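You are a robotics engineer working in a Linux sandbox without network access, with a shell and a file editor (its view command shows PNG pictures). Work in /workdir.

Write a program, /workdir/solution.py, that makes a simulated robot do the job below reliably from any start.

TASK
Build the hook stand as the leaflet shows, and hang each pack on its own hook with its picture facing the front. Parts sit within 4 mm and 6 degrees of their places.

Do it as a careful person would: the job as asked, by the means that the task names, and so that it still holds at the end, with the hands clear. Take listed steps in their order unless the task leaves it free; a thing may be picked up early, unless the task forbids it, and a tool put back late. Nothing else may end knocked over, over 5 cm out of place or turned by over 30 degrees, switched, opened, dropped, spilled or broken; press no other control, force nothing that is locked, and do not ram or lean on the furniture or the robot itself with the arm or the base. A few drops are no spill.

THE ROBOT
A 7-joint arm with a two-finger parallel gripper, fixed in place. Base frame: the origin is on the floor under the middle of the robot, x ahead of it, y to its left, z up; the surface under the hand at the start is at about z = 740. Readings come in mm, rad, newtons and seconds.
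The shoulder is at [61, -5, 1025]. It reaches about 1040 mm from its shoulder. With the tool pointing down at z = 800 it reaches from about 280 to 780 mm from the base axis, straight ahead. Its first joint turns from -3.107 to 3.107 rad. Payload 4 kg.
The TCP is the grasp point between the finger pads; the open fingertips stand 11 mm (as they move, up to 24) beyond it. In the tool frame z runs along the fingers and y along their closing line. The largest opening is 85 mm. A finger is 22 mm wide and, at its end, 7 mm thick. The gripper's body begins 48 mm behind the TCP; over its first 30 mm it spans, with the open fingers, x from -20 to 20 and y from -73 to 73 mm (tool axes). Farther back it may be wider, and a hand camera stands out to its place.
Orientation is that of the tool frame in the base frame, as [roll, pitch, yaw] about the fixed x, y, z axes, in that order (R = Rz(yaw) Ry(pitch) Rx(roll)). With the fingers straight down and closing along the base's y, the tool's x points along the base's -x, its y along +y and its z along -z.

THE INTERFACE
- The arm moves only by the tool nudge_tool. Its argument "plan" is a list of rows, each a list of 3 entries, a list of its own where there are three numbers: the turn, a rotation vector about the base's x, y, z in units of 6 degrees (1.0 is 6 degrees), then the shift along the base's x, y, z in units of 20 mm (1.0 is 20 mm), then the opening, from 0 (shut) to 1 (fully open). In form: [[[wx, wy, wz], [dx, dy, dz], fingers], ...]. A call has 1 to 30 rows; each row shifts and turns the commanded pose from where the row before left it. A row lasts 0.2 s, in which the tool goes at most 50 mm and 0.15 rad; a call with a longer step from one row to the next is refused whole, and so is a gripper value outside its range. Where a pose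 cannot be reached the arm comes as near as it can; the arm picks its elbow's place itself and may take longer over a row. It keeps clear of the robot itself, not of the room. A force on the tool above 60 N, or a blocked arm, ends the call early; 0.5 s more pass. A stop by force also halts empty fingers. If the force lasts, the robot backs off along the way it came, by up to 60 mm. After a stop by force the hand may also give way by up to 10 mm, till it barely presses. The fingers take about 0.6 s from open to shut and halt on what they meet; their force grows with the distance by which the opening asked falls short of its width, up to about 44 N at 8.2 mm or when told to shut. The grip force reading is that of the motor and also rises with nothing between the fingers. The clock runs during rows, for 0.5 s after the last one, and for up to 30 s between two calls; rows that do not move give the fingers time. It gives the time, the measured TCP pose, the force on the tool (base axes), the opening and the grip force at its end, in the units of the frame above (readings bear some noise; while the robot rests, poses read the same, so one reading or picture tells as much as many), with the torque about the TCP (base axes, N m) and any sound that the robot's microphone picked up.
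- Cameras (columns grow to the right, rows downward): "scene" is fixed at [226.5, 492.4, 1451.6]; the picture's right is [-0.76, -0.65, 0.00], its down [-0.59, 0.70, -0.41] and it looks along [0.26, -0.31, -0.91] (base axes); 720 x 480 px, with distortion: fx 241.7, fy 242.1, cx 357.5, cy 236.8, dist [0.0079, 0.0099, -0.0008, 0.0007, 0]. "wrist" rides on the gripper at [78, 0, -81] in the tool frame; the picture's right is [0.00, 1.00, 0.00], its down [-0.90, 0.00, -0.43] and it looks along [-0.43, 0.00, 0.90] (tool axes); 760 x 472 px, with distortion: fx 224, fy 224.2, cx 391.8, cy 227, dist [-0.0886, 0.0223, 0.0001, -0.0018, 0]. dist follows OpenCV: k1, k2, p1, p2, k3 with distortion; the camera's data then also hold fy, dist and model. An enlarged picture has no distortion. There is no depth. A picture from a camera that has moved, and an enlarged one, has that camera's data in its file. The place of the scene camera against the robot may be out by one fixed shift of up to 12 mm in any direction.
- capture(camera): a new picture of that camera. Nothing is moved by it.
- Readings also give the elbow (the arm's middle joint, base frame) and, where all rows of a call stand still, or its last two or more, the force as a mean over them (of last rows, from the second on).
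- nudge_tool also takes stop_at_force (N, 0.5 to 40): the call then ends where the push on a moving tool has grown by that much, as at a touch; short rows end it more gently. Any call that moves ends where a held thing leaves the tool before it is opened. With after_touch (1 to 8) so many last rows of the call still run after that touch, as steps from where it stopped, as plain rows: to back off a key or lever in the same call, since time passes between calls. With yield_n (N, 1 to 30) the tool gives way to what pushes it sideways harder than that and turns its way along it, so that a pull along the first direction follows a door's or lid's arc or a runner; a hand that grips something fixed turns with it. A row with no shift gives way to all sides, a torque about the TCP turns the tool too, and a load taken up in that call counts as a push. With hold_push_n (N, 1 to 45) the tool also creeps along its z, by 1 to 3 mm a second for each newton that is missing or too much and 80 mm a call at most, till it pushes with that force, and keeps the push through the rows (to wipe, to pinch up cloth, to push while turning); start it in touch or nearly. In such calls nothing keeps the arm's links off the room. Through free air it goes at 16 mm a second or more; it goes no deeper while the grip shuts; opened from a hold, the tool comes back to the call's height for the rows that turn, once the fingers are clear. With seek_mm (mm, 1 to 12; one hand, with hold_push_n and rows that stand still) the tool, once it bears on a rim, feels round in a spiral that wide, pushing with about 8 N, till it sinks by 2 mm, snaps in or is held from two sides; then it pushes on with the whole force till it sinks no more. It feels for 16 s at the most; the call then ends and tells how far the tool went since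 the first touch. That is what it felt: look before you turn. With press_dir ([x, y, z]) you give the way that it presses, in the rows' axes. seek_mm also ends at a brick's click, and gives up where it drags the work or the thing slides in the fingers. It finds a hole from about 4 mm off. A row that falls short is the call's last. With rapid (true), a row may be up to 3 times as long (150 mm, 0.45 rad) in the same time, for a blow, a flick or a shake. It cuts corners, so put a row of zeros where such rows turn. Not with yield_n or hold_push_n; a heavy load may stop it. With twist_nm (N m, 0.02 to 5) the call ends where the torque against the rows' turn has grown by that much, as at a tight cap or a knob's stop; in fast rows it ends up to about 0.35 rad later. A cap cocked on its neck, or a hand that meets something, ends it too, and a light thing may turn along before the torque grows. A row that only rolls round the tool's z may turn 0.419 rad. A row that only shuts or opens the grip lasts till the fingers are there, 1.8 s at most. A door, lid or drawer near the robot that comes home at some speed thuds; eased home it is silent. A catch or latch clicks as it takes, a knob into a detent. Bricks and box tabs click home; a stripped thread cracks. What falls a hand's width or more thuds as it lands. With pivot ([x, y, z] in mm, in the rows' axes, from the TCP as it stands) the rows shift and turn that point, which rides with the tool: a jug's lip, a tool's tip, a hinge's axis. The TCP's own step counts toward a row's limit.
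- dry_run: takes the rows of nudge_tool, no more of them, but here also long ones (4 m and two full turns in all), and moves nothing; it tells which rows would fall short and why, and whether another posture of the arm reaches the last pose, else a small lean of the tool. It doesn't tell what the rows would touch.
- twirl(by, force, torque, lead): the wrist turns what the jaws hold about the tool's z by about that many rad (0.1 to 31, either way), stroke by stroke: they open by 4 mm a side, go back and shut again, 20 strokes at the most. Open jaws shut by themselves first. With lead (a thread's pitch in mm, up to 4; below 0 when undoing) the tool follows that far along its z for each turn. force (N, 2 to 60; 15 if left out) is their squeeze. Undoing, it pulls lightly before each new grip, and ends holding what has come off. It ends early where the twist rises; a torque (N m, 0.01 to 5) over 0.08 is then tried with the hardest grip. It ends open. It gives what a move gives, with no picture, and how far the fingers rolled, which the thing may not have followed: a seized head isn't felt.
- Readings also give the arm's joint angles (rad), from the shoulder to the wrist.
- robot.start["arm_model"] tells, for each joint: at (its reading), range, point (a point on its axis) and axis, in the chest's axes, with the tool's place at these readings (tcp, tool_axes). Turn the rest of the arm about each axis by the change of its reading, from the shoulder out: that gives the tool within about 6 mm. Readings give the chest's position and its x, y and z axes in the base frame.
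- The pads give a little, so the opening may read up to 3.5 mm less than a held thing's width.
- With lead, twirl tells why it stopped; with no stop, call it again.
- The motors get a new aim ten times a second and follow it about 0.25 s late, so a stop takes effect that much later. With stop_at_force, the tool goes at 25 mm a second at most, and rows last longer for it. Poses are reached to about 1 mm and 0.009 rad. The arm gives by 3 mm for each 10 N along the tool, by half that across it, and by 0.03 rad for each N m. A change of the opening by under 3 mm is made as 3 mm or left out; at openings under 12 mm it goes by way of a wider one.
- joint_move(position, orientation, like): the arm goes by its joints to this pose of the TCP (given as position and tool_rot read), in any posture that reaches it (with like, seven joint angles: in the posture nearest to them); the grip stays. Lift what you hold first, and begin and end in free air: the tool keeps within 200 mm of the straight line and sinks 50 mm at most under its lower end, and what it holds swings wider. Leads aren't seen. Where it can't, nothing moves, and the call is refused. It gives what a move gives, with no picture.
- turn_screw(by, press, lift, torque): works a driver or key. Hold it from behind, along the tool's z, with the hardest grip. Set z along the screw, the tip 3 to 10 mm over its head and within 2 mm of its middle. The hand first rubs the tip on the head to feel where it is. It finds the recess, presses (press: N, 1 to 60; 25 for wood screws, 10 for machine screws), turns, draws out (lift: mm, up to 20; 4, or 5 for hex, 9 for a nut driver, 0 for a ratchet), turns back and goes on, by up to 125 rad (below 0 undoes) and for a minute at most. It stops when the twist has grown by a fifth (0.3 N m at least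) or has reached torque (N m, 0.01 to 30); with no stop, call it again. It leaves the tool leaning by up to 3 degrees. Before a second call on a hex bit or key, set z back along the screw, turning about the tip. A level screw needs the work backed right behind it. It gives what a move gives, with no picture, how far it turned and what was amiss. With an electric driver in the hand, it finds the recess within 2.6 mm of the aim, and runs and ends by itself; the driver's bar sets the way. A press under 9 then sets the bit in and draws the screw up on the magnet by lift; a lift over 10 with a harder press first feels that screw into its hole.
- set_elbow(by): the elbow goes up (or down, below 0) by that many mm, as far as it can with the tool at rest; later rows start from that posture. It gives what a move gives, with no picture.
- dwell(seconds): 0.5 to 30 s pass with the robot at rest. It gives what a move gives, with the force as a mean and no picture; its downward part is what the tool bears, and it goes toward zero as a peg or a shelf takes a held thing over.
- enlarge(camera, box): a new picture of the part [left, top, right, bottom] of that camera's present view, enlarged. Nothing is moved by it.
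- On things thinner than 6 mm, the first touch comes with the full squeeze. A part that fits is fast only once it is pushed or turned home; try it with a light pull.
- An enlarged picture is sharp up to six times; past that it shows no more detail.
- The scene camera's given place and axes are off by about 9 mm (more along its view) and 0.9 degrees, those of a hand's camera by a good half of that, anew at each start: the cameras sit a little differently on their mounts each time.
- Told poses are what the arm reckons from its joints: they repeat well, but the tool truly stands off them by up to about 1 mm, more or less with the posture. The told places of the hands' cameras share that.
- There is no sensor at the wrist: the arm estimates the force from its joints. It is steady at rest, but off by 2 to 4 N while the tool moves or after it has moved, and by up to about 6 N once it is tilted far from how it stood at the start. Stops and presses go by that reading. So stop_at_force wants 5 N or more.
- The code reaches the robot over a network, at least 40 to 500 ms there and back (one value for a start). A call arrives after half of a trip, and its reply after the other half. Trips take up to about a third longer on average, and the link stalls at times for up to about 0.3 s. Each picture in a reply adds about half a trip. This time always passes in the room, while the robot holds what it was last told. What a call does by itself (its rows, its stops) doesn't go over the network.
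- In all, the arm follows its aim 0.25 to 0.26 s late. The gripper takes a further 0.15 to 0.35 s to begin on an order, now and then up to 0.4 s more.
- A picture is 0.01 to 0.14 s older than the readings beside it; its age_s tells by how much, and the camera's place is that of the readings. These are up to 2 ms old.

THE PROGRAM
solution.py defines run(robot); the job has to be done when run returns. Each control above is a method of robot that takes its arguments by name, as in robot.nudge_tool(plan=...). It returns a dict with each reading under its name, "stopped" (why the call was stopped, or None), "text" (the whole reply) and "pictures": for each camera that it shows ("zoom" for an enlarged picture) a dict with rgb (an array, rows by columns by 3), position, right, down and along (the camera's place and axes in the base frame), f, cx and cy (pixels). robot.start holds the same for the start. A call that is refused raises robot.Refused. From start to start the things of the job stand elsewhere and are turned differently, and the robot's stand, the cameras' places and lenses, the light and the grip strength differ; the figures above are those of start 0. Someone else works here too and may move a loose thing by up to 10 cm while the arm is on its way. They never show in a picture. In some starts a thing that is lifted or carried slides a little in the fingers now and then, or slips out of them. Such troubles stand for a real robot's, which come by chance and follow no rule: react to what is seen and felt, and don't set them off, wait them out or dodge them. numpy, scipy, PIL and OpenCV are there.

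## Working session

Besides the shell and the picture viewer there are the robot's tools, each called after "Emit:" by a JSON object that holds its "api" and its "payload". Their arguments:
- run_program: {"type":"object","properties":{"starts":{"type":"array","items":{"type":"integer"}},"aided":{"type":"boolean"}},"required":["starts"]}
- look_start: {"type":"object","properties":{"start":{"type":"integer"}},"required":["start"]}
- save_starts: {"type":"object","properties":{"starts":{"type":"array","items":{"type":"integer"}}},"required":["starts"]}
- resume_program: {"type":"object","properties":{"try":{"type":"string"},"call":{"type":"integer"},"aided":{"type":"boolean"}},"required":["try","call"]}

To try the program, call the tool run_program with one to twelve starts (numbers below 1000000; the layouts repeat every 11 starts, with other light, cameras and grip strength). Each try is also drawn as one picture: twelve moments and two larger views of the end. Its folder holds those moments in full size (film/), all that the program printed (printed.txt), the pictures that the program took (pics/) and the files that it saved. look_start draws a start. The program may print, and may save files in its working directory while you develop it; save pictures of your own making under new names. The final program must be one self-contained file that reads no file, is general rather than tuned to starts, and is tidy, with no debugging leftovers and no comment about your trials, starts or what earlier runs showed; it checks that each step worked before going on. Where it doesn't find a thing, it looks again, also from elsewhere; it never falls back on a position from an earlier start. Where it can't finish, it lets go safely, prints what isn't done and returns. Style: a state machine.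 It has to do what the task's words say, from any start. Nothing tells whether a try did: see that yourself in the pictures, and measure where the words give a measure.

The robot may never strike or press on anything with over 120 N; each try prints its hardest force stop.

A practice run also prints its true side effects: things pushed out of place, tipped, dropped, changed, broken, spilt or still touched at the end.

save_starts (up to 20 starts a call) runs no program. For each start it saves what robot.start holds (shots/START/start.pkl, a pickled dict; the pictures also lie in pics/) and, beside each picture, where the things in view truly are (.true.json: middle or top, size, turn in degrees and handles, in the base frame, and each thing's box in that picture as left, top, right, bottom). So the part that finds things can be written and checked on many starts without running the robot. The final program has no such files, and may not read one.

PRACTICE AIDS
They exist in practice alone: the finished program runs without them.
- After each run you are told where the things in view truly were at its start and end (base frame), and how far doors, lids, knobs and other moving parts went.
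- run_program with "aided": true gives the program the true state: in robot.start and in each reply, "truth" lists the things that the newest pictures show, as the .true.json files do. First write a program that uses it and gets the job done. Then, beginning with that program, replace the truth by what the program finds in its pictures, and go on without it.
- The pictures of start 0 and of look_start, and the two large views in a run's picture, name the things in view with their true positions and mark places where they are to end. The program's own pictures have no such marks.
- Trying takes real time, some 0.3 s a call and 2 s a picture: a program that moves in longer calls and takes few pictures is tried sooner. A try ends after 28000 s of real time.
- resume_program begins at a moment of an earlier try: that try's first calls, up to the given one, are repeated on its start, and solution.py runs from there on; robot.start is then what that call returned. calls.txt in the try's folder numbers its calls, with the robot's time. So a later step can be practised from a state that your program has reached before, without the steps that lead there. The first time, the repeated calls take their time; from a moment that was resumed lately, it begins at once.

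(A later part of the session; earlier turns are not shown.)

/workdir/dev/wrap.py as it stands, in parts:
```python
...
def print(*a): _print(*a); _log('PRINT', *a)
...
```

```bash
cd /workdir && cat src/g_job.py
```

```text
# --------------------------------------------------------------------- state machine

State = enum.Enum("State", "CALIBRATE FIND_FOOT SURVEY SEEK SET_FOOT CHOOSE APPROACH GRIP CARRY "
                           "INSERT SET_DOWN RELEASE VERIFY STRAIGHTEN REVIEW PARK DONE")
# How far things are sought from where they should be: shifts (mm) and turns (degrees).
ON_BENCH = [(8, 8, 0, 0, 0, 5), (30, 30, 0, 0, 0, 12)]
ON_STAND = [(6, 6, 0, 0, 0, 2), (30, 30, 0, 0, 0, 6)]
JUST_TAKEN = [(2, 1, 1, 0.5, 1, 0.5), (9, 1, 1, 0.5, 1, 0.5)]
IN_HAND = [(slide, 1, slide, 0.5, slide, 0.5) for slide in (2, 7, 18, 5)]
FAR_IN_HAND = [(35, 1, 35, 0.5, 60, 0.5), (5, 2, 5, 4, 5, 4)]
# Shifts of the way in, one for each attempt with the same hold.
DITHERS = [(0, 0, 0), (0, 0, 0), (1, 1, 2), (-1, -1, -2), (1, -1, -1), (-1, 1, 1)]
CLEAR_SIGHTING = 0.63
TRIES_PER_PART = 12
TROUBLES_IN_ALL = 30


def overview(direction, radius=440):
    return around(direction, radius, 1270) @ turn(Y_AXIS, -10) @ HALF_TURN @ POINT_DOWN


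def retreat(path, tool):
    """The poses of the path that the tool has passed, the latest first."""
    left = gap(tool, path[-1])[0]
    return [path[0], *(pose for pose in path[1:] if gap(pose, path[-1])[0] > left)][::-1]


class Job:
    """Each state is a method that does one step, checks it and names the next state."""

    def __init__(self, robot):
        self.robot = robot
        self.arm = Arm(robot)
        self.camera = Camera(robot, self.arm)
        self.bench = Bench()
        self.planner = Planner(self.bench)
        self.direction = 0.0  # the bearing round which the bench is surveyed
        self.view = None  # the latest map of the bench
        self.first_view, self.first_poses = None, {}
        self.keep_out = []  # where something unknown may lie
        self.part = self.plan = None  # what is being worked on, and how
        self.load = None  # the held part, in the tool's frame
        self.misses = 0  # attempts that failed with the present hold
        self.troubles = 0

    def run(self):
        state = State.CALIBRATE
        while state is not State.DONE:
            try:
                state = getattr(self, state.name.lower())()
            except (Trouble, self.robot.Refused) as trouble:
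                print(f"{state.name}: {trouble}")
                state = self.recover(state, trouble)
        undone = [part.name for part in self.bench.parts if not part.home]
        print("Not in place: " + ", ".join(undone) if undone else "The stand is complete.")

    def recover(self, state, trouble):
        self.troubles += 1
        self.keep_out = []
        if self.part and not isinstance(trouble, Moved):
            self.part.tries += 1
            self.misses += 2
        if state is State.PARK:
            return State.DONE
        if self.troubles > TROUBLES_IN_ALL:
            return State.PARK
        if state in (State.FIND_FOOT, State.CALIBRATE):
            return state if self.troubles < 4 else State.PARK
        return State.SURVEY

    # Moving.

    def obstacles(self):
        return self.bench.bodies(self.part if self.load else None) + self.keep_out

    def go(self, poses, **options):
        """Moves the tool and makes sure that a held part came along."""
        arrived = self.arm.move(poses, **options) if len(poses) else True
        if self.load:
            self.part.pose = self.arm.pose @ self.load.pose
            if not self.gripping():
                self.load = None
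                self.part.lose()
                raise Trouble(f"the {self.part.name} has left the fingers")
        return arrived

    def gripping(self):
        grasp = self.plan.grasp
        return max(grasp.width - 5, grasp.ask + 0.6) < self.arm.width < grasp.width + 3

    def paths_to(self, target):
        return route(self.arm.aim, target, Cargo(self.arm.opening, self.load), self.obstacles())

    def travel(self, target, watch=False):
        """Goes up, across and down; with `watch` it looks at the bench before going down."""
        paths = self.paths_to(target)
        if not paths:
            raise Trouble("no free way")
        up, across, down = paths
        arrived = self.go(up[1:] + across[1:])
        if self.arm.swivel > 0.9:
            self.arm.raise_elbow()
        if not arrived:
            raise Trouble("stopped on the way")
        if watch:
            self.watch()
        if not self.go(down[1:], guard=15, settle=3):
            self.go(retreat(down, self.arm.pose))
            raise Trouble("stopped on the way down")

    # Looking.

    def measure(self, thing, frame, freedoms, picture):
        """The best fit of the thing's outline; a wider search has to do better to count."""
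        best = thing
        for freedom in freedoms:
            found = locate(best, frame, freedom, [picture], self.bench.bodies(thing), rivals=6)
            if best is thing or found.rating > best.rating + 0.02:
                best = found
        return best

    def measure_at_rest(self, thing, picture):
        if thing.holder:
            pivot = thing.pose @ shift(*thing.kind.pivot)
            return self.measure(thing, pivot, [thing.kind.play], picture)
        return self.measure(thing, shift(*thing.middle), ON_BENCH, picture)

    def measure_load(self, freedoms=IN_HAND):
        """Measures how the part sits in the fingers; returns how far it has slid."""
        part = self.part
        frame = self.arm.pose @ shift(z=fingertip(self.plan.grasp.width) - 12)
        found = self.measure(part, frame, freedoms, self.camera.close_up(part.corners))
        if found.rating < CLEAR_SIGHTING:
            found = self.measure(part, frame, FAR_IN_HAND, self.camera.close_up(part.corners, 50))
        if found.rating < CLEAR_SIGHTING:
            raise Trouble(f"cannot make out the {part.name} in the fingers")
        slid = np.linalg.norm(found.corners - part.corners, axis=1).max()
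        part.pose, self.load.pose = found.pose, inverse(self.arm.pose) @ found.pose
        return slid

    def measure_stand(self, support):
        """Measures where the stand is, by its foot or by a part of it."""
        foot, picture = self.bench.foot, self.camera.close_up(support.corners)
        found = self.measure(support, shift(*support.middle), ON_STAND, picture)
        if found.rating < CLEAR_SIGHTING:
            raise Moved(f"the {support.name} is not where it was")
        self.bench.move(foot, found.pose @ inverse(support.pose) @ foot.pose)

    def on_view(self, thing, picture):
        """Whether the picture shows enough of the thing to judge where it is."""
        length = sum(outline.weights.sum()
                     for outline in outlines(thing, [picture], self.bench.bodies(thing)))
        return length > 2.5 * thing.shape.radius and picture.inside(picture.project(thing.middle))

    def standing_free(self):
        """The things that stand by themselves and can be told from afar."""
        return [thing for thing in self.bench.things if thing.kind.patch and not thing.holder
                and not (self.load and thing is self.part)]

    def watch(self):
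        """Makes sure that the things in view still stand where they did."""
        picture = self.camera.wide()
        for thing in self.standing_free():
            if thing.pose is not None and self.on_view(thing, picture):
                found = self.measure(thing, shift(*thing.middle), ON_BENCH[:1], picture)
                if found.rating < 0.55 or gap(found.pose, thing.pose)[0] > 6:
                    raise Moved(f"the {thing.name} is not where it was")

    def find(self, thing):
        """Finds a thing in the latest map; True if it is there."""
        bench = self.bench
        if thing.pose is not None:
            found = locate(thing, shift(*thing.middle), ON_BENCH[0], self.view.pictures,
                           bench.bodies(thing))
            if found.rating > 0.62:
                if gap(found.pose, thing.pose)[0] > 4:
                    bench.move(thing, found.pose)
                return True
        others = [body for body in bench.bodies(thing) if not bench.holds(thing, body)]
        found = search(thing, self.view, others)
        if not found:
            return False
        if thing is bench.block and thing.pose is None:
            for part, seat in zip(bench.posts + bench.hooks, BLOCK_HOLES + BLOCK_RAIL):
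                part.pose, part.holder = found.pose @ seat, thing
            thing.pose = found.pose
        bench.move(thing, found.pose)
        thing.facing_known = thing.kind is not PACK_KIND
        return True

    def close_ups(self, thing, count=3):
        """Yields pictures of the thing, each from another side."""
        self.arm.opening = FULL_OPENING
        taken = []
        for tool, sight in viewpoints(thing, self.camera.place, self.arm.aim, self.obstacles()):
            if all(sight @ other < 0.85 for other in taken) and self.paths_to(tool):
                self.travel(tool)
                yield self.camera.close_up(thing.corners, 25)
                taken.append(sight)
                if len(taken) == count:
                    return

    def read_facing(self, pack, picture):
        """Turns the pack's pose so that its picture is at the front; True if it was not."""
        front = faces_front(pack, picture, self.bench.bodies(pack), self.bench.white)
        pack.facing_known |= front is not None
        if front is False:
            pack.pose = pack.pose @ HALF_TURN
        return front is False

    def inspect_pack(self, pack):
        for picture in self.close_ups(pack):
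            found = self.measure_at_rest(pack, picture)
            if found.rating < CLEAR_SIGHTING:
                pack.lose()
                raise Trouble(f"the {pack.name} is not where it was")
            pack.pose = found.pose
            self.read_facing(pack, picture)
            if pack.facing_known:
                return
        raise Trouble(f"cannot tell which way the {pack.name} faces")

    def confirm(self, part, pictures, slack=1.0):
        """Looks at a part that was put somewhere, until it is seen to sit there well."""
        bench, seen, part.home = self.bench, False, False
        for picture in pictures:
            found = self.measure_at_rest(part, picture)
            if found.rating < CLEAR_SIGHTING:
                continue
            seen, part.pose = True, found.pose
            if not part.holder:
                return
            if not bench.sits_well(part, slack):
                self.measure_stand(bench.foot)
                part.pose = found.pose
            if part.kind is PACK_KIND:
                self.read_facing(part, picture)
            if bench.sits_well(part, slack):
                part.home = True
                if part.kind in (POST_KIND, BAR_KIND):
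                    part.pose = bench.place(part.kind, part.slot)
                return
        if not seen:
            part.lose()
        raise Trouble(f"the {part.name} is not as it was put")

    # Handling.

    def hover_over(self, thing, plan):
        """Brings the open hand near its grasp and measures the thing from there."""
        self.arm.opening = plan.take
        self.travel(thing.pose @ plan.grasp.pose @ shift(z=-BACK_OFF), watch=True)
        picture = self.camera.close_up(thing.corners, 20)
        found = self.measure_at_rest(thing, picture)
        if found.rating < CLEAR_SIGHTING or gap(found.pose, thing.pose)[0] > 10:
            if thing is self.part:
                thing.lose()
            raise Trouble(f"the {thing.name} is not where it was")
        self.bench.move(thing, found.pose)
        return picture

    def take(self, thing):
        """Shuts the fingers on the thing; where that fails, the hand draws back."""
        grasp = self.plan.grasp
        seat = thing.pose @ grasp.pose
        self.go([seat @ shift(z=-BACK_OFF)], step=15, settle=0)
        if self.go([seat], step=8, guard=10):
            self.arm.set_opening(grasp.ask)
            if self.gripping():
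                return
        self.let_go(self.plan.take)
        raise Trouble(f"could not take hold of the {thing.name}")

    def let_go(self, opening):
        self.arm.set_opening(opening)
        self.load = None
        self.go([self.arm.aim @ shift(z=-20), self.arm.aim @ shift(z=-BACK_OFF)], step=12, settle=3)

    def adopt(self, plan):
        """Takes up a plan; from now on the part is known by the twin that the plan uses."""
        self.plan = plan
        self.part.pose = self.part.pose @ plan.twin
        if self.load:
            self.load.pose = self.load.pose @ plan.twin
        return State.CARRY if self.load else State.APPROACH

    def way_in(self):
        return self.planner.way_in(self.part, self.plan.slot, self.plan.spot)

    # States.

    def calibrate(self):
        """Looks at the open fingers from a few places to learn how the camera sits on the hand."""
        start, pictures = bearing(self.arm.pose[:3, 3]), []
        self.arm.opening = FULL_OPENING
        self.go([within_reach(shift(z=max(0, 1130 - self.arm.aim[2, 3])) @ self.arm.aim, False)])
        for offset in (0, 25, -25, 50):
            if self.arm.swivel > 0.9:
                with contextlib.suppress(self.robot.Refused):
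                    self.arm.unwind(overview(start + offset))
        for offset in (0, 12, 24, -12):
            self.travel(overview(start + offset))
            pictures = pictures[-1:] + [self.camera.fingers()]
            pads = locate(Body(PADS, UPRIGHT), UPRIGHT, (16, 16, 16, 1.5, 1.5, 1.5), pictures, [],
                          rivals=6)
            if len(pictures) > 1 and pads.rating > 0.85:
                refine(pads, UPRIGHT, np.repeat([9, 0.03], 3), pictures, [], (0.5, 0.4, 0.3))
                self.camera.place = inverse(pads.pose) @ self.camera.place
                return State.FIND_FOOT
        raise Trouble("cannot make out the fingers")

    def find_foot(self):
        start = bearing(self.arm.pose[:3, 3])
        for offset in (0, 35, 70, 105, -35, -70, -105):
            self.travel(overview(float(np.clip(start + offset, -150, 150))))
            picture = self.camera.wide()
            found = search(self.bench.foot, TopView([picture], white_of([picture])), [])
            if found:
                self.bench.foot.pose, self.direction = found.pose, bearing(found.middle)
                return State.SURVEY
        raise Trouble("the foot is nowhere to be seen")

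    def survey(self):
        """Finds the things that stand free, looking from further places while one is missing."""
        bench, pictures = self.bench, []
        self.arm.opening = self.arm.opening if self.load else FULL_OPENING
        missing = [thing for thing in self.standing_free()
                   if thing.pose is not None or not self.first_view]
        for places in ([(26, 440), (0, 440), (-28, 440)], [(-14, 350), (14, 350), (48, 440)],
                       [(15, 520), (-15, 520), (-50, 440)]):
            for offset, radius in places:
                self.travel(within_reach(overview(self.direction + offset, radius), False))
                pictures.append(self.camera.wide())
            bench.white = white_of(pictures)
            self.view = TopView(pictures, bench.white)
            missing = [thing for thing in missing if not self.find(thing)]
            bench.leaflets = bench.leaflets or search_leaflets(self.view, bench.bodies())
            if not missing:
                break
        for thing in missing:
            if thing in bench.parts:
                thing.lose()
            elif thing.pose is None:
                raise Trouble(f"the {thing.name} is nowhere to be seen")
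        if not self.first_view:
            self.first_view = self.view
            self.first_poses = {part: part.pose for part in bench.parts}
        return State.CHOOSE

    def seek(self):
        """Looks closely for a lost part, in any attitude, wherever the bench has changed."""
        part, bench, best = self.part, self.bench, None
        changes = Changes(self.view, self.first_view, Body(part.shape, self.first_poses[part]))
        known = [other for other in bench.parts if other.pose is not None]
        half = 0.8 * part.shape.radius + 8
        for spot in itertools.islice(changes.spots(part.colour, known, part.shape.radius), 4):
            self.keep_out = [Body(Shape([(-half, half) * 3], spacing=8), shift(*spot))]
            pictures = list(self.close_ups(self.keep_out[0]))
            found = pictures and identify(part, spot, pictures, bench.bodies(), changes)
            if found and (best is None or found.rating > best.rating):
                best = found
                if best.rating > 0.72:
                    break
        self.keep_out = []
        if not best:
            part.tries += 2
            raise Trouble(f"the {part.name} is nowhere to be seen")
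        part.pose = best.pose
        if not part.facing_known:
            self.inspect_pack(part)
        bench.settle(part)
        return State.CHOOSE

    def set_foot(self):
        """Draws the foot nearer by its sockets, since the stand would be out of reach."""
        foot, planner = self.bench.foot, self.planner
        self.part = None
        foot.tries += 1
        others, loose = self.bench.bodies(foot), [self.bench.bar, *self.bench.packs]
        goal = planner.foot_goal(others)
        if goal is None:
            return self.clear_way(planner.foot_goal(self.bench.bodies(foot, *loose)), others)
        self.first_view = None
        for _ in SOCKETS:
            self.plan = planner.drag(goal)
            if not self.plan:
                break
            self.hover_over(foot, self.plan)
            self.take(foot)
            self.go([self.plan.spot @ self.plan.grasp.pose], step=5, guard=25)
            self.bench.move(foot, laid_flat(self.arm.pose @ inverse(self.plan.grasp.pose)))
            self.let_go(self.plan.leave)
            self.measure_stand(foot)
        return State.SURVEY

    def clear_way(self, goal, others):
        """Plans to set aside a part that keeps the foot from this goal."""
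        for self.part in self.planner.in_the_way(goal, others) if goal is not None else ():
            plan = self.planner.set_down(self.part, self.view)
            if plan:
                return self.adopt(plan)
        return State.CHOOSE

    def choose(self):
        """Takes the next part in the leaflet's order and plans its move."""
        bench, planner = self.bench, self.planner
        if self.load:
            return self.replan()
        for self.part in bench.parts:
            if self.part.pose is None and self.part.tries < TRIES_PER_PART:
                return State.SEEK
        if (not any(part.holder is bench.foot for part in bench.parts) and bench.foot.tries < 3
                and not planner.reach_test()(bench.foot.pose, 6)):
            return State.SET_FOOT
        for step in bench.steps:
            parts = [part for part in step if not part.home and part.pose is not None
                     and part.tries < TRIES_PER_PART and bench.free_slots(part)]
            # Packs go from the middle, while there is room beside that hook.
            parts.sort(key=lambda part: (part.slot != 1, part.tries, radius_of(part.middle)))
            for self.part in parts:
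                if not self.part.facing_known:
                    self.inspect_pack(self.part)
                plan = planner.fitting(self.part)
                if plan:
                    return self.adopt(plan)
            for detour, self.part in itertools.product((planner.stopover, planner.set_down), parts):
                self.part.tries += 1
                plan = detour(self.part, self.view)
                if plan:
                    return self.adopt(plan)
        self.part = None
        return State.STRAIGHTEN

    def replan(self):
        """Plans anew for the part as it now sits in the fingers."""
        part, planner = self.part, self.planner
        held = self.plan.grasp._replace(pose=inverse(self.load.pose))
        plan = ((self.misses < len(DITHERS) and planner.fitting(part, held))
                or planner.stopover(part, self.view, held)
                or planner.set_down(part, self.view, held))
        if not plan:
            print(f"CHOOSE: there is nowhere to put the {part.name}")
            return State.PARK
        return self.adopt(plan)

    def approach(self):
        part = self.part
        picture = self.hover_over(part, self.plan)
        if part.kind is PACK_KIND and self.read_facing(part, picture):
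            part.tries += 1
            return State.CHOOSE
        way_out, obstacles = self.bench.way_out(part), self.bench.bodies(part)
        if finger_room(part, way_out, self.plan.grasp, obstacles)[1] < 0.5:
            part.tries += 1
            return State.CHOOSE
        return State.GRIP

    def grip(self):
        """Takes the part, looks whether it sits in the fingers as meant, and lifts it clear."""
        part = self.part
        self.take(part)
        self.load, self.misses = Body(part.shape, inverse(self.plan.grasp.pose)), 0
        part.pose = self.arm.pose @ self.load.pose
        try:
            self.measure_load(JUST_TAKEN)
        except Trouble:
            self.let_go(self.plan.take)
            raise
        way = [pose @ inverse(self.load.pose) for pose in self.bench.way_out(part)]
        if not self.go(way[-2::-1], step=8, guard=14):
            self.go(way[-1:], step=8, guard=14)
            self.let_go(self.plan.take)
            raise Trouble(f"the {part.name} does not come free")
        part.holder = None
        return State.CARRY

    def carry(self):
        self.travel(self.way_in()[0] @ inverse(self.load.pose), watch=True)
        return State.SET_DOWN if self.plan.slot is None else State.INSERT

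    def insert(self):
        """Measures part and place, leads the part in gently and checks that it has arrived."""
        part, kind, bench = self.part, self.part.kind, self.bench
        if self.measure_load() > 10:
            self.misses += 1
            return State.CHOOSE
        self.measure_stand(bench.bar if kind is HOOK_KIND else bench.foot)
        way, dither = self.way_in(), shift(*bench.foot.pose[:3, :3] @ DITHERS[self.misses])
        tools = [dither @ pose @ inverse(self.load.pose) for pose in way]
        self.go(tools[:1], step=10)
        self.go([tool for tool in tools[1:-1] for _ in range(3)]
                + [shift(z=-kind.press) @ tools[-1]], step=6, guard=kind.guard, settle=3)
        self.measure_load()
        if np.linalg.norm(part.offset_from(way[-1])) < 5:
            return State.RELEASE
        print(f"INSERT: the {part.name} did not go in")
        part.tries += 1
        self.misses += 1
        back = [tool for tool in retreat(tools, self.arm.pose) for _ in range(2)]
        if not self.go(back, step=6, guard=10):
            return State.RELEASE  # it is wedged in its place, and settles once it is free
        return State.INSERT if self.misses < len(DITHERS) else State.CHOOSE

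    def set_down(self):
        """Lowers the part onto the bench; where it cannot be made out, until it touches."""
        try:
            depth = 2
            if self.measure_load() > 10 and self.misses < 2 * len(DITHERS):
                self.misses += 1
                return State.CHOOSE
        except Trouble:
            depth = 15
        above, down = (pose @ inverse(self.load.pose) for pose in self.way_in())
        self.go([above], step=10, settle=0)
        self.go([shift(z=-depth) @ down], step=2.5, guard=6, settle=3)
        return State.RELEASE

    def release(self):
        part = self.part
        part.pose = self.way_in()[-1]
        if self.plan.slot is not None:
            part.slot, part.holder = self.plan.slot, self.bench.foot
        self.let_go(self.plan.leave)
        return State.VERIFY

    def verify(self):
        """Looks whether the part has stayed where it was put."""
        first = self.camera.close_up(self.part.corners, 20)
        self.confirm(self.part, itertools.chain([first], self.close_ups(self.part, 2)))
        return State.CHOOSE

    def straighten(self):
        """Eases the bar back with a finger, for the packs draw the posts forward in their play."""
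        bench = self.bench
        plan = bench.fitted(PACK_KIND) and bench.bar.tries < TRIES_PER_PART and self.planner.straddle()
        if plan:
            bench.bar.tries += 1
            self.arm.opening = plan.take
            self.travel(bench.place(BAR_KIND, 0) @ plan.grasp.pose @ shift(z=-BACK_OFF))
            self.measure_stand(bench.foot)
            seat = bench.place(BAR_KIND, 0) @ plan.grasp.pose
            touch, pushed = (shift(*bench.foot.pose[:3, 1] * (plan.take / 2 - 4 + y)) @ seat
                             for y in (-5, 5.5))
            self.go([seat @ shift(z=-BACK_OFF)], step=15, settle=0)
            if self.go([seat], step=8, guard=10):
                self.go([blend(seat, touch, 0.5), pushed], step=1.5, guard=8)
                self.go([touch], step=0.6, settle=0)
                self.go([seat], step=3, settle=0)
            self.let_go(plan.take)
        return State.REVIEW

    def review(self):
        """Looks once more at each topmost part; while it sits well, so does what bears it."""
        for self.part in self.bench.parts[::-1]:
            if self.part.home and not self.bench.bears_load(self.part):
                self.confirm(self.part, self.close_ups(self.part), slack=1.75)
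        self.part = None
        return State.PARK

    def park(self):
        """Lets go of what is still held, just above the bench, and takes the hand away."""
        if self.load:
            down = shift(z=TABLE_Z - self.part.lowest) @ self.arm.aim
            with contextlib.suppress(Trouble):
                self.go([down], step=4, guard=8)
            self.let_go(self.plan.grasp.width + 16)
        self.travel(overview(bearing(self.arm.pose[:3, 3])))
        return State.DONE


def run(robot):
    Job(robot).run()
```

```bash
cd /workdir && cat dev/wrap.py dev/lib.py dev/brief.py dev/sheet.py dev/t7.py; ls runs
```

```text
# ======================= development wrapper =======================
import pickle, time, traceback, os
np.set_printoptions(precision=1, suppress=True, linewidth=200)
_LOG = open('log.txt', 'w'); _N = [0]; _TRUTH = {}
_print = print
def _log(*a): _print(*a, file=_LOG, flush=True)
def print(*a): _print(*a); _log('PRINT', *a)
class _Spy:
    def __init__(s, r): s.r = r; s.start = r.start; s.Refused = r.Refused; s.n = 0; s.t = 0
    def __getattr__(s, name):
        def call(**k):
            rep = getattr(s.r, name)(**k); s.n += 1
            if rep.get('truth'): _TRUTH['t'] = rep['truth']
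            if 'position' in rep and name != 'enlarge':
                s.t = rep['time_s']
                T = shift(*rep['position']); T[:3, :3] = Rotation.from_euler('xyz', rep['tool_rot']).as_matrix()
                snd = [l for l in rep['text'].split('\n') if 'sound' in l.lower() or 'hear' in l.lower()]
                _log(f"   #{s.n} t{s.t:.0f} {name[:5]} n{len(k.get('plan', []))} g{k.get('stop_at_force')} p{np.array(rep['position'])} F{np.array(rep['force'])} w{rep['grip_width']} f{rep['finger_force']} dq{np.abs(np.array(rep['joint angles']) - posture(T)[0]).max():.2f} e{ease(T):.0f}", rep['stopped'] or '', *snd)
            return rep
        return call
def _overlay(pic, body, others):
    im = pic.rgb[:, :, ::-1].copy()
    for u in [u for o in outlines(body, [pic], others, 3000) for u in o.pixels]: cv2.circle(im, (int(round(u[0] * 8)), int(round(u[1] * 8))), 7, (255, 255, 0), -1, 8, 3)
    return im
_WIDE = [0]; _wide = Camera.wide
def _w(self):
    p = _wide(self); _WIDE[0] = p.focal; return p
Camera.wide = _w
_measure = Job.measure
def _m(self, thing, frame, freedom, picture):
    f = _measure(self, thing, frame, freedom, picture); _N[0] += 1
    d = inverse(thing.pose) @ f.pose
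    _log(f" {'w' if abs(picture.focal - _WIDE[0]) < 0.01 else 'm'}{_N[0]} {thing.name} r{f.rating:.2f} v{f.on_view:.0f} f{picture.focal:.0f} d{d[:3, 3]} {np.degrees(rotation_between(np.eye(4), d))} at{f.middle}")
    tr = None
    if _TRUTH.get('t'):
        key = {'po': 'post', 'cr': 'crossbar', 'fo': 'foot', 'bl': 'bag clip', 'gr': 'jar label', 'pu': 'sachet', 'ho': 'hook block' if 'block' in thing.name else 'loop hook'}[thing.name[:2]]
        c = sorted([t for t in _TRUTH['t'] if key in t['name']], key=lambda t: np.linalg.norm(f.middle - t['centre']))
        if c:
            tr = c[0]; e = f.middle - tr['centre']
            if abs(picture.focal - _WIDE[0]) > 0.01 or np.abs(e).max() > 5: _log(f"      err{e} tilt {math.degrees(math.acos(min(1, abs(f.pose[2, 2])))):.1f}/{tr['tilt']} yaw {heading(f.pose):.0f}/{tr['yaw']:.0f}")
    others = self.bench.bodies(thing)
    if abs(picture.focal - _WIDE[0]) > 0.01 or f.rating < 0.66:
        cv2.imwrite(f'm{_N[0]:03d}.jpg', _overlay(picture, f, others), [1, 85])
    names = {id(v): k for k, v in globals().items() if isinstance(v, Shape)}
    if not hasattr(picture, 'tag'):
        picture.tag = _N[0]; cv2.imwrite(f'p{_N[0]:03d}.jpg', picture.rgb[:, :, ::-1], [1, 97])
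    pickle.dump(dict(pic=picture.tag, pose=picture.pose, focal=picture.focal, centre=picture.centre, tool=picture.hand[0].pose, width=self.arm.width, name=thing.name, shape=names[id(thing.shape)], guess=thing.pose, found=f.pose, rating=f.rating, frame=frame, freedom=freedom, white=self.bench.white, truth=tr, others=[(names[id(o.shape)], o.pose) for o in others]), open(f'm{_N[0]:03d}.pkl', 'wb'))
    return f
Job.measure = _m
_identify = identify
def identify(part, spot, pictures, others, changes):
    f = _identify(part, spot, pictures, others, changes); _N[0] += 1
    key = {'po': 'post', 'cr': 'crossbar', 'bl': 'bag clip', 'gr': 'jar label', 'pu': 'sachet', 'ho': 'loop hook'}[part.name[:2]]
    tr = sorted([t for t in _TRUTH.get('t', []) if key in t['name']], key=lambda t: np.linalg.norm(spot - t['centre']))[:1]
    _log(f' seek{_N[0]} {part.name} spot {spot} n{len(pictures)}', f and f'r{f.rating:.2f} at {f.middle} tilt {math.degrees(math.acos(np.clip(f.pose[2, 2], -1, 1))):.0f}', [(t['centre'], t['tilt']) for t in tr])
    cv2.imwrite(f's{_N[0]:03d}.jpg', np.hstack([cv2.resize(_overlay(p, f, others) if f else p.rgb[:, :, ::-1], (570, 354)) for p in pictures]), [1, 85])
    return f
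_front = faces_front
def faces_front(*a):
    v = _front(*a); _log(' facing', a[0].name, v); return v
def _wrap(name):
    fn = getattr(Job, name)
    def w(self):
        t0 = time.process_time()
        _log(name.upper(), self.part.name if self.part else '')
        r = fn(self)
        if name == 'choose' and r in (State.APPROACH, State.CARRY):
            g = self.plan.grasp
            _log(f'  plan {self.part.name} slot {self.plan.slot} lean {math.degrees(math.acos(min(1, abs(g.pose[2, 2])))):.0f} cost {g.cost} w{g.width} open {self.plan.take}/{self.plan.leave}', '' if self.plan.spot is None else f'spot {self.plan.spot[:3, 3]} up {self.plan.spot[2, :3]}')
        if name == 'park' and _TRUTH.get('t'):
            self.camera.wide()
        if name in ('park', 'survey') and _TRUTH.get('t'):
            _log('   TRUE', [(t['name'][:9], [int(v) for v in t['centre']], int(t['yaw']), t['tilt']) for t in _TRUTH['t'] if any(k in t['name'] for k in ('post', 'bar', 'loop', 'pack', 'foot'))])
        if name == 'calibrate': _log('  place', self.camera.place[:3, 3])
        if name == 'survey':
            _log('  ', [(getattr(b, 'name', 'leaflet'), b.middle.round().tolist(), round(heading(b.pose))) for b in self.bench.bodies() if not getattr(b, 'holder', None)])
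            pickle.dump(dict(white=self.view.white, pics=[dict(rgb=cv2.imencode('.jpg', p.rgb, [1, 97])[1], pose=p.pose, focal=p.focal, centre=p.centre, tool=p.hand[0].pose, width=self.arm.width) for p in self.view.pictures], bodies=[(b.name, b.pose, b.holder and b.holder.name, b.slot) for b in (self.bench.foot, self.bench.block, *self.bench.parts)], leaflets=[l.pose for l in self.bench.leaflets], truth=_TRUTH.get('t')), open(f'survey{self.robot.n}.pkl', 'wb'))
        if time.process_time() - t0 > 4: _log(f'  cpu {time.process_time() - t0:.1f}')
        return r
    setattr(Job, name, w)
for _s in State:
    if _s is not State.DONE: _wrap(_s.name.lower())
def run(robot):
    try: Job(_Spy(robot)).run()
    except Exception: _log(traceback.format_exc()); raise
import pickle,sys,time,glob
_src=''.join(open(f).read() for f in sorted(glob.glob('/workdir/src/*.py')))
exec(compile(_src,'all','exec'))
np.set_printoptions(precision=2,suppress=True,linewidth=180)
def tpose(t,off=(0,0,0)):
    return shift(t['centre'][0],t['centre'][1],t['foot_top_z'][0])@turn(Z_AXIS,t['yaw'])@shift(*off)
def yaw_of(p): return math.degrees(math.atan2(p[1,0],p[0,0]))
def overlay(pic,bodies,others=()):
    im=pic.rgb[:,:,::-1].copy()
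    for b in bodies:
        for u in [u for o in outlines(b,[pic],[x for x in list(bodies)+list(others) if x is not b],4000) for u in o.pixels]: cv2.circle(im,(int(round(u[0]*8)),int(round(u[1]*8))),6,(255,255,0),-1,8,3)
    return im
def sheet(ims,cols,sc,out='a'):
    ims=[cv2.resize(i,(int(760*sc),int(473*sc)),interpolation=cv2.INTER_AREA) for i in ims]
    while len(ims)%cols: ims.append(ims[0]*0)
    cv2.imwrite(f'/workdir/v/{out}.jpg',np.vstack([np.hstack(ims[i:i+cols]) for i in range(0,len(ims),cols)]),[1,92])

def load_m(run,n):
    d=pickle.load(open(f'/workdir/runs/{run}/m{n:03d}.pkl','rb'))
    pic=Picture.__new__(Picture); pic.rgb=cv2.imread(f'/workdir/runs/{run}/p{d["pic"]:03d}.jpg')[:,:,::-1].copy()
    pic.pose=d['pose']; pic.focal=d['focal']; pic.centre=d['centre']; pic.size=np.array(pic.rgb.shape[1::-1]); pic._tones={}; pic._masks={}
    pic.hand=[hand_at(d['tool'],min(85,d['width']))]
    d['body']=Body(globals()[d['shape']],d['guess']); d['oth']=[Body(globals()[n],p) for n,p in d['others']]; d['picture']=pic
    return d
def remeasure(run,ns,show=True,cols=3,sc=0.62):
    ims=[]
    for n in ns:
        d=load_m(run,n); t0=time.time(); f=locate(d['body'],d['frame'],d['freedom'],[d['picture']],d['oth']); e=inverse(d['guess'])@f.pose
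        print(n,d['name'],f'old {d["rating"]:.2f} new {f.rating:.2f} v{f.on_view:.0f}',e[:3,3].round(1),np.degrees(rotation_between(np.eye(4),e)).round(1),f.middle.round(1),f'{time.time()-t0:.2f}s')
        ims.append(overlay(d['picture'],[f],d['oth']))
    if show: sheet(ims,cols,sc)
def unpack(d,mount=np.eye(4)):
    p=Picture.__new__(Picture); p.rgb=cv2.imdecode(d['rgb'],1); p.pose=d['pose']@mount; p.focal=d['focal']; p.centre=d['centre']; p.size=np.array(p.rgb.shape[1::-1]); p._tones={}; p._masks={}
    p.hand=[hand_at(d['tool'],min(85,d['width']))]; return p
import sys,re,glob,ast,numpy as np,math
def final(line):
    T=ast.literal_eval(line.split('TRUE')[1].strip()); f=[t for t in T if t[0].startswith('stand')]
    if not f: return 'no foot in view'
    f=f[0]; a=math.radians(f[2]); out=[]
    for t in T:
        if t is f: continue
        d=np.array(t[1][:2])-f[1][:2]; x=d@[math.cos(a),math.sin(a)]; y=d@[-math.sin(a),math.cos(a)]
        out.append(f"{t[0][:2]}({x:.0f},{y:.0f},{t[1][2]-740} y{(t[2]-f[2]+45)%(90 if t[0][:2]=='sq' else 180 if t[0][:2]=='cr' else 360)-45} t{t[3]})")
    return ' '.join(sorted(out))
for run in sys.argv[1:]:
  for d in sorted(glob.glob(f'/workdir/runs/{run}*')):
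    try: L=open(d+'/log.txt').read().split('\n')
    except Exception: continue
    print('=====',d.split('/')[-1]); state=''; last=None; plans=[]
    for i,l in enumerate(L):
        if re.match('[A-Z_]+ ',l) and not l.startswith('PRINT'): state=l
        say=False
        if l.startswith('PRINT') or l.startswith(' seek') or l.startswith('Traceback'): say=True
        m=re.match(r' ([mw])\d+ .* r([\d.]+) v\d+ f\d+ d\[(.*?)\] \[(.*?)\]',l)
        if m:
            dd=np.array(m[3].split(),float); rr=np.array(m[4].split(),float)
            say=float(m[2])<0.7 or np.abs(dd).max()>5 or np.abs(rr).max()>5
            if L[i+1].strip().startswith('err'):
                e=np.array(re.search(r'err\[(.*?)\]',L[i+1])[1].split(),float)
                say=say or np.abs(e).max()>2.6
                l=l.split(' at[')[0]+' '+L[i+1].strip()
        m=re.match(r'   #\d+ .* F\[(.*?)\] w.* dq([\d.]+) e(-?\d+) (.*)',l)
        if m: say=np.abs(np.array(m[1].split(),float)).max()>11 or m[4].strip()!='' or float(m[2])>1.2; l=l.split('; the comm')[0]
        if l.startswith('  plan') and 'slot None' in l: say=True
        if l.startswith('  cpu') and float(l.split()[1])>25: say=True
        if 'TRUE' in l: last=l
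        if say: print(f'[{state.strip()}]',re.sub(' +',' ',l)[:200])
    if last: print('END',final(last))
import sys,cv2,numpy as np
# usage: sheet.py out cols scale flip files...
out,cols,sc,flip=sys.argv[1],int(sys.argv[2]),float(sys.argv[3]),int(sys.argv[4])
ims=[]
for f in sys.argv[5:]:
    im=cv2.imread(f)
    if im is None: im=np.zeros((472,760,3),np.uint8)
    if flip: im=im[::-1,::-1].copy()
    im=cv2.resize(im,(int(760*sc),int(473*sc)),interpolation=cv2.INTER_AREA)
    cv2.putText(im,f.split('/')[-1][:-4],(3,14),0,0.5,(0,255,255),1)
    ims.append(im)
while len(ims)%cols: ims.append(np.zeros_like(ims[0]))
cv2.imwrite('/workdir/v/'+out+'.jpg',np.vstack([np.hstack(ims[i:i+cols]) for i in range(0,len(ims),cols)]),[1,92])
exec(open('/workdir/dev/lib.py').read())
NAMES={'foot':'stand foot','hook block':'hook block','crossbar':'crossbar','blue pack':'bag clip pack','green pack':'jar label pack','purple pack':'drying sachet pack'}
def bench_of(s):
    L=pickle.load(open(f'runs/008_start{s}/log.pkl','rb'))
    T={t['name']:t for l in L for t in l['truth']}
    B=Bench()
    for th in (B.foot,B.block,B.bar,*B.packs): th.pose=tpose(T[NAMES[th.name]])
    for p,o in zip(B.posts+B.hooks,BLOCK_HOLES+BLOCK_RAIL): p.pose=B.block.pose@o; p.holder=B.block
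    B.leaflets=[Body(LEAFLET,tpose(T['leaflet'],(0,-96,0)))]
    m=pickle.load(open(f'runs/008_start{s}/mount.pkl','rb'))
    P=[]
    for l in L[:3]:
        pose=shift(*l['position']); pose[:3,:3]=np.transpose([l['right'],l['down'],l['along']]); P.append(Picture(l,pose@m,[hand_at(l['tool'],l['width'])]))
    B.view=TopView(P,white_of(P))
    return B
def desc(part,plan,Pl):
    g=plan.grasp; lean=math.degrees(math.acos(min(1,abs(g.pose[2,2]))))*-np.sign(g.pose[2,0])*np.sign(g.pose[2,2])
    w=Pl.way_in(part,plan.slot,plan.spot)
    return f"{part.name[:2]}{plan.slot if plan.slot is not None else '_SPOT'} l{lean:.0f} c{g.cost:.0f} o{plan.take-g.width:.0f}/{plan.leave-g.width:.0f} e{ease(part.pose@plan.twin@g.pose):.0f}/{reach_margin(w,g):.0f}"
def simulate(B):
    Pl=Planner(B); line=''; ok=True
    if not Pl.reach_test()(B.foot.pose,6):
        g=Pl.foot_goal(B.bodies(B.foot))
        if g is None: line+='NOGOAL '
        else:
            line+='DRAG %.0f/%.0f '%gap(g,B.foot.pose)
            for k in range(2):
                pl=Pl.drag(g)
                if pl is None: line+='NODRAG '; break
                B.move(B.foot,pl.spot)
    for step in B.steps:
        for k in range(8):
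            parts=sorted([p for p in step if not p.home],key=lambda p:(p.slot!=1,radius_of(p.middle)))
            if not parts: break
            for part in parts:
                plan=Pl.fitting(part)
                if plan: break
            if not plan:
                for part in parts:
                    plan=Pl.stopover(part,B.view)
                    if plan: break
            if not plan:
                line+=f'| {part.name[:4]} NONE '; ok=False; part.slot=B.free_slots(part)[0]; part.pose=B.place(part.kind,part.slot); part.holder=B.foot; part.home=True; continue
            line+='| '+desc(part,plan,Pl)+' '; g=plan.grasp; part.pose=part.pose@plan.twin; w=Pl.way_in(part,plan.slot,plan.spot)
            if route(B.way_out(part)[0]@g.pose,w[0]@g.pose,Cargo(g.width,Body(part.shape,inverse(g.pose))),B.bodies(part)) is None: line+='NOROUTE '; ok=False
            part.pose=w[-1]; part.holder=None
            if plan.slot is not None: part.slot=plan.slot; part.holder=B.foot; part.home=True
            if route(w[-1]@g.pose@shift(z=-BACK_OFF),around(bearing(B.foot.middle),440,1100)@HALF_TURN@POINT_DOWN,Cargo(plan.leave,None),B.bodies()) is None: line+='NOLEAVE '; ok=False
    return ok,line
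if __name__=='__main__':
  for s in range(11):
    t0=time.time(); ok,line=simulate(bench_of(s)); print(s,line,round(time.time()-t0,1),flush=True)
002_start7
003_start7
004_start7
005_start0
007_start1
008_start0
008_start1
008_start10
008_start2
008_start24
008_start3
008_start4
008_start5
008_start6
008_start7
008_start8
008_start9
009_start0
009_start6
010_start0
011_start0
011_start10
011_start5
011_start6
012_start0
012_start1
012_start6
012_start7
013_start1
014_start1
015_start1
016_start0
016_start2
016_start3
016_start4
016_start6
016_start7
017_start11
017_start15
017_start16
017_start21
018_start11
018_start16
018_start2
018_start20
018_start21
018_start29
018_start3
018_start8
019_start10
019_start3
019_start5
019_start7
019_start8
019_start9
020_start5
021_start10
021_start3
021_start7
021_start8
021_start9
```

```bash
cd /workdir && python3 dev/brief.py 021_start8 | head -50; ls runs/021_start8 | grep -v '^[mp][0-9]'; python3 - <<'E'
import cv2,numpy as np
ims=[cv2.imread(f'runs/021_start8/s{n:03d}.jpg') for n in (61,)]
print([i.shape for i in ims])
cv2.imwrite('v/a.jpg',np.vstack(ims))
E
```

```text
===== 021_start8
[CALIBRATE]  #1 t2 nudge n6 gNone p[ 458.6 34.2 1130.5] F[1.2 0.2 0.3] w85.2 f0.0 dq2.22 e-16 
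[INSERT hook 3]  m33 hook 3 r0.85 v284 f862 d[ 2.9 0.2 -12. ] [-0.1 2.2 -0.4] err[-2.5 1.6 -1.3] tilt 2.4/2 yaw 138/138
[CARRY purple pack]  #156 t353 nudge n30 gNone p[101. 679. 951.2] F[-0.5 -0.6 0.5] w43.1 f0.0 dq0.84 e7 stopped in row 5: the held thing left the tool
[CARRY purple pack] PRINT CARRY: the purple pack has left the fingers
[SEEK purple pack]  seek61 purple pack spot [101.8 682.2 800. ] n3 None [([102.0, 686.0, 792.0], 0)]
[SEEK purple pack] PRINT SEEK: the purple pack is nowhere to be seen
[SEEK purple pack]  seek62 purple pack spot [101.7 683.2 800. ] n3 None [([102.0, 686.0, 792.0], 0)]
[SEEK purple pack] PRINT SEEK: the purple pack is nowhere to be seen
[SEEK purple pack]  seek63 purple pack spot [102. 683.1 800. ] n3 None [([102.0, 686.0, 792.0], 0)]
[SEEK purple pack] PRINT SEEK: the purple pack is nowhere to be seen
[SEEK purple pack]  seek64 purple pack spot [101.9 683.7 800. ] n3 None [([102.0, 686.0, 792.0], 0)]
[SEEK purple pack] PRINT SEEK: the purple pack is nowhere to be seen
[INSERT blue pack]  m75 foot r0.67 v879 f460 d[0. 0.1 0. ] [-0. -0. 0.] err[-0.4 1.2 -0. ] tilt 0.0/0 yaw 139/138
[CHOOSE blue pack]  plan green pack slot None lean 30 cost 30.0 w46 open 68/68 spot [210.1 476.9 740. ] up [0. 0. 1.]
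[CARRY green pack]  w81 foot r0.68 v854 f412 d[ 0.9 0.2 -0. ] [0. 0. 0.1] at[295.8 572.6 761. ]
[INSERT green pack]  m91 foot r0.71 v708 f492 d[-0.5 4.7 0. ] [-0. -0. 0.] err[-3.2 -2.7 -0. ] tilt 0.0/0 yaw 139/138
[STRAIGHTEN]  m94 foot r0.68 v863 f405 d[ 1. -4.8 -0. ] [-0. -0. -0.1] err[-0.7 1.5 -0. ] tilt 0.0/0 yaw 139/138
[REVIEW]  m95 green pack r0.85 v412 f708 d[-1.3 6.8 0.9] [-0. -0.2 0.1] err[-0.5 -0.1 0. ] tilt 1.5/1 yaw 139/138
[PARK] PRINT Not in place: purple pack
END ba(-72,-1,97 y1 t1) cr(-0,35,155 y0 t1) dr(222,45,52 y159 t0) ja(-0,5,97 y0 t1) lo(-73,3,148 y0 t3) lo(1,3,148 y0 t3) lo(71,3,148 y0 t3) sq(-115,34,87 y0 t0) sq(114,35,87 y0 t0)
calls.txt
film
film.png
log.txt
pics
printed.txt
s061.jpg
s062.jpg
s063.jpg
s064.jpg
solution.py
survey16.pkl
survey162.pkl
survey178.pkl
survey193.pkl
survey208.pkl
survey223.pkl
[(354, 1710, 3)]
```

View /workdir/v/a.jpg

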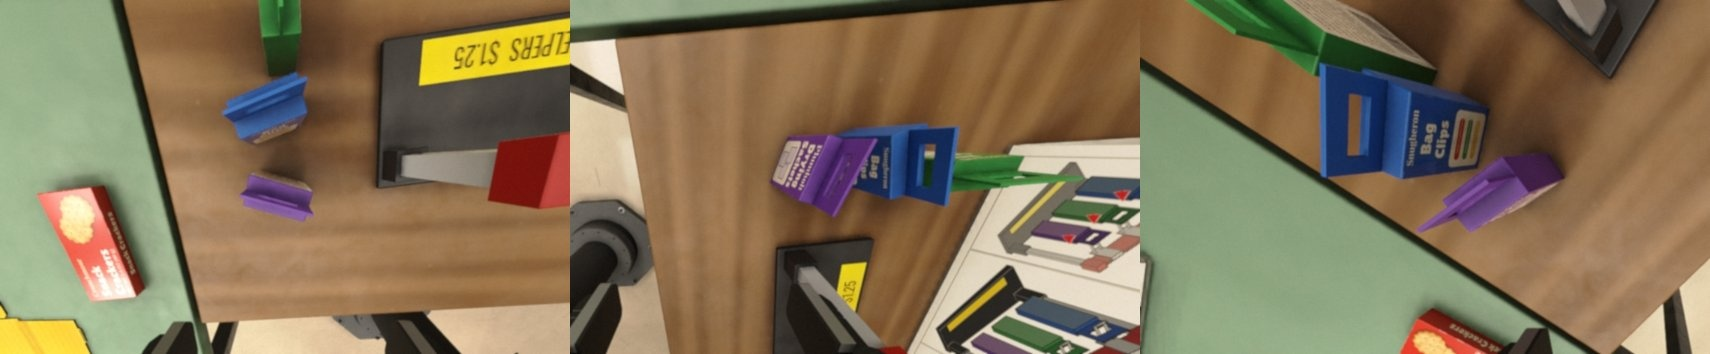

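```bash
cd /workdir && cat dev/d6.py; sed -n '/^SEEK purple/,/nowhere/p' runs/021_start8/log.txt | head -24 | cut -c1-170; ls runs/021_start8/pics | sed -n 1,6p; ls runs/021_start8/pics | wc -l; grep -n 'enlarge' runs/021_start8/calls.txt | sed -n 45,60p | cut -c1-150; grep place runs/021_start8/log.txt
```

```text
exec(open('/workdir/dev/lib.py').read())
def case(k):
    f=sorted(glob.glob('/workdir/runs/017_*/drop*.pkl'))[k]; D=pickle.load(open(f,'rb'))
    return D,[unpack(c) for c in D['close']],[Body(globals()[n],p) for n,p in D['bodies']],globals()[D['shape']]
for k in map(int,sys.argv[1:]):
    D,P,O,S=case(k); t=D['truth']; t0=time.time()
    B=Bench(); part=[p for p in B.parts if p.name==D['name']][0]
    was=[p for n,p in D['old'] if n==D['shape'] and not any(n2==n and gap(p,p2)[0]<12 for n2,p2 in D['bodies'])][0]
    ch=Changes(TopView([unpack(a) for a in D['now']],D['white']),TopView([unpack(a) for a in D['before']],D['white']),Body(S,was))
    spots=list(itertools.islice(ch.spots(part.colour,[o for o in O if o.shape in (POST,BAR,HOOK,PACK)],S.radius),4))
    i=int(np.argmin([np.linalg.norm(s-t['centre']) for s in spots]))
    b=identify(part,spots[i],P,O,ch)
    print(k,D['shape'],'spot',i,len(spots),(spots[i]-t['centre']).round(),b and (round(b.rating,2),b.middle-t['centre'],'tilt',round(math.degrees(math.acos(np.clip(b.pose[2,2],-1,1)))),t['tilt']),round(time.time()-t0),flush=True)
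    if b: pickle.dump((b.pose),open(f'/tmp/found{k}.pkl','wb'))
SEEK purple pack
   #163 t373 nudge n30 gNone p[ 70.5 650.5 945.5] F[-0.1 -0.1  0.3] w85.2 f0.0 dq0.50 e37 
   #164 t374 nudge n1 gNone p[ 70.7 650.4 945.8] F[-0.2 -0.3  0.3] w85.2 f0.1 dq0.50 e37 
   #165 t376 nudge n5 g15 p[ 71.3 650.8 920.3] F[0.8 0.2 0.7] w85.2 f0.1 dq0.49 e44 
   #167 t380 nudge n17 gNone p[ 68.3 590.4 945.9] F[ 1.3  0.6 -1.6] w85.2 f0.0 dq0.82 e75 
   #168 t384 nudge n5 g15 p[ 68.4 591.  899.4] F[0.2 0.2 0.4] w85.2 f0.1 dq0.80 e87 
   #170 t389 nudge n23 gNone p[ 49.8 593.4 946.2] F[-0.1 -0.6  0.3] w85.2 f0.0 dq0.31 e74 
   #171 t392 nudge n5 g15 p[ 49.7 593.3 899.5] F[0.2 0.2 0.7] w85.2 f0.1 dq0.29 e88 
 seek61 purple pack spot [101.8 682.2 800. ] n3 None [([102.0, 686.0, 792.0], 0)]
PRINT SEEK: the purple pack is nowhere to be seen
SEEK purple pack
   #179 t443 nudge n27 gNone p[133.3 652.9 945.1] F[ 0.3 -0.4  0. ] w85.2 f0.1 dq0.72 e31 
   #180 t445 nudge n5 g15 p[133.2 653.  920.3] F[-0.8 -0.8 -0.2] w85.2 f0.0 dq0.72 e39 
   #182 t450 nudge n17 gNone p[127.5 583.5 946.2] F[-0.4 -0.5 -0.1] w85.2 f0.0 dq0.46 e76 
   #183 t453 nudge n5 g15 p[127.4 583.5 899.6] F[ 0.6 -0.2  0.2] w85.2 f0.1 dq0.44 e89 
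   #185 t459 nudge n28 gNone p[ 66.3 563.4 960.1] F[ 1.9 -0.6 -0.4] w85.2 f0.2 dq0.83 e48 
   #186 t464 nudge n7 g15 p[ 66.9 563.2 861.9] F[ 0.5 -0.4  0.9] w85.2 f0.0 dq0.82 e16 
 seek62 purple pack spot [101.7 683.2 800. ] n3 None [([102.0, 686.0, 792.0], 0)]
PRINT SEEK: the purple pack is nowhere to be seen
SEEK purple pack
   #194 t513 nudge n27 gNone p[133.9 653.  945.5] F[ 0.1 -0.3  0.4] w85.2 f0.2 dq0.70 e31 
   #195 t516 nudge n5 g15 p[133.9 652.2 920.5] F[ 0.2 -0.1 -0.3] w85.2 f0.1 dq0.70 e39 
   #197 t520 nudge n17 gNone p[127.6 583.1 946. ] F[ 1.  -0.1  0.3] w85.2 f0.1 dq0.45 e76 
   #198 t523 nudge n5 g15 p[128.  583.  899.7] F[-0.2 -0.2  0.9] w85.2 f0.1 dq0.46 e90 
000_scene.json
000_scene.png
000_wrist.json
000_wrist.png
005_zoom.json
005_zoom.png
238
110:110 251.6 s enlarge
112:112 254.5 s enlarge
113:113 255.9 s enlarge
116:116 262.0 s enlarge
119:119 267.3 s enlarge
121:121 272.2 s enlarge
123:123 277.9 s enlarge
127:127 284.7 s enlarge
130:130 293.0 s enlarge
132:132 296.3 s enlarge
133:133 297.7 s enlarge
136:136 303.9 s enlarge
139:139 309.3 s enlarge
142:142 315.8 s enlarge
146:146 330.6 s enlarge
148:148 337.4 s enlarge
  place [ 71.8  -3.3 -77.6]
PRINT Not in place: purple pack
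```

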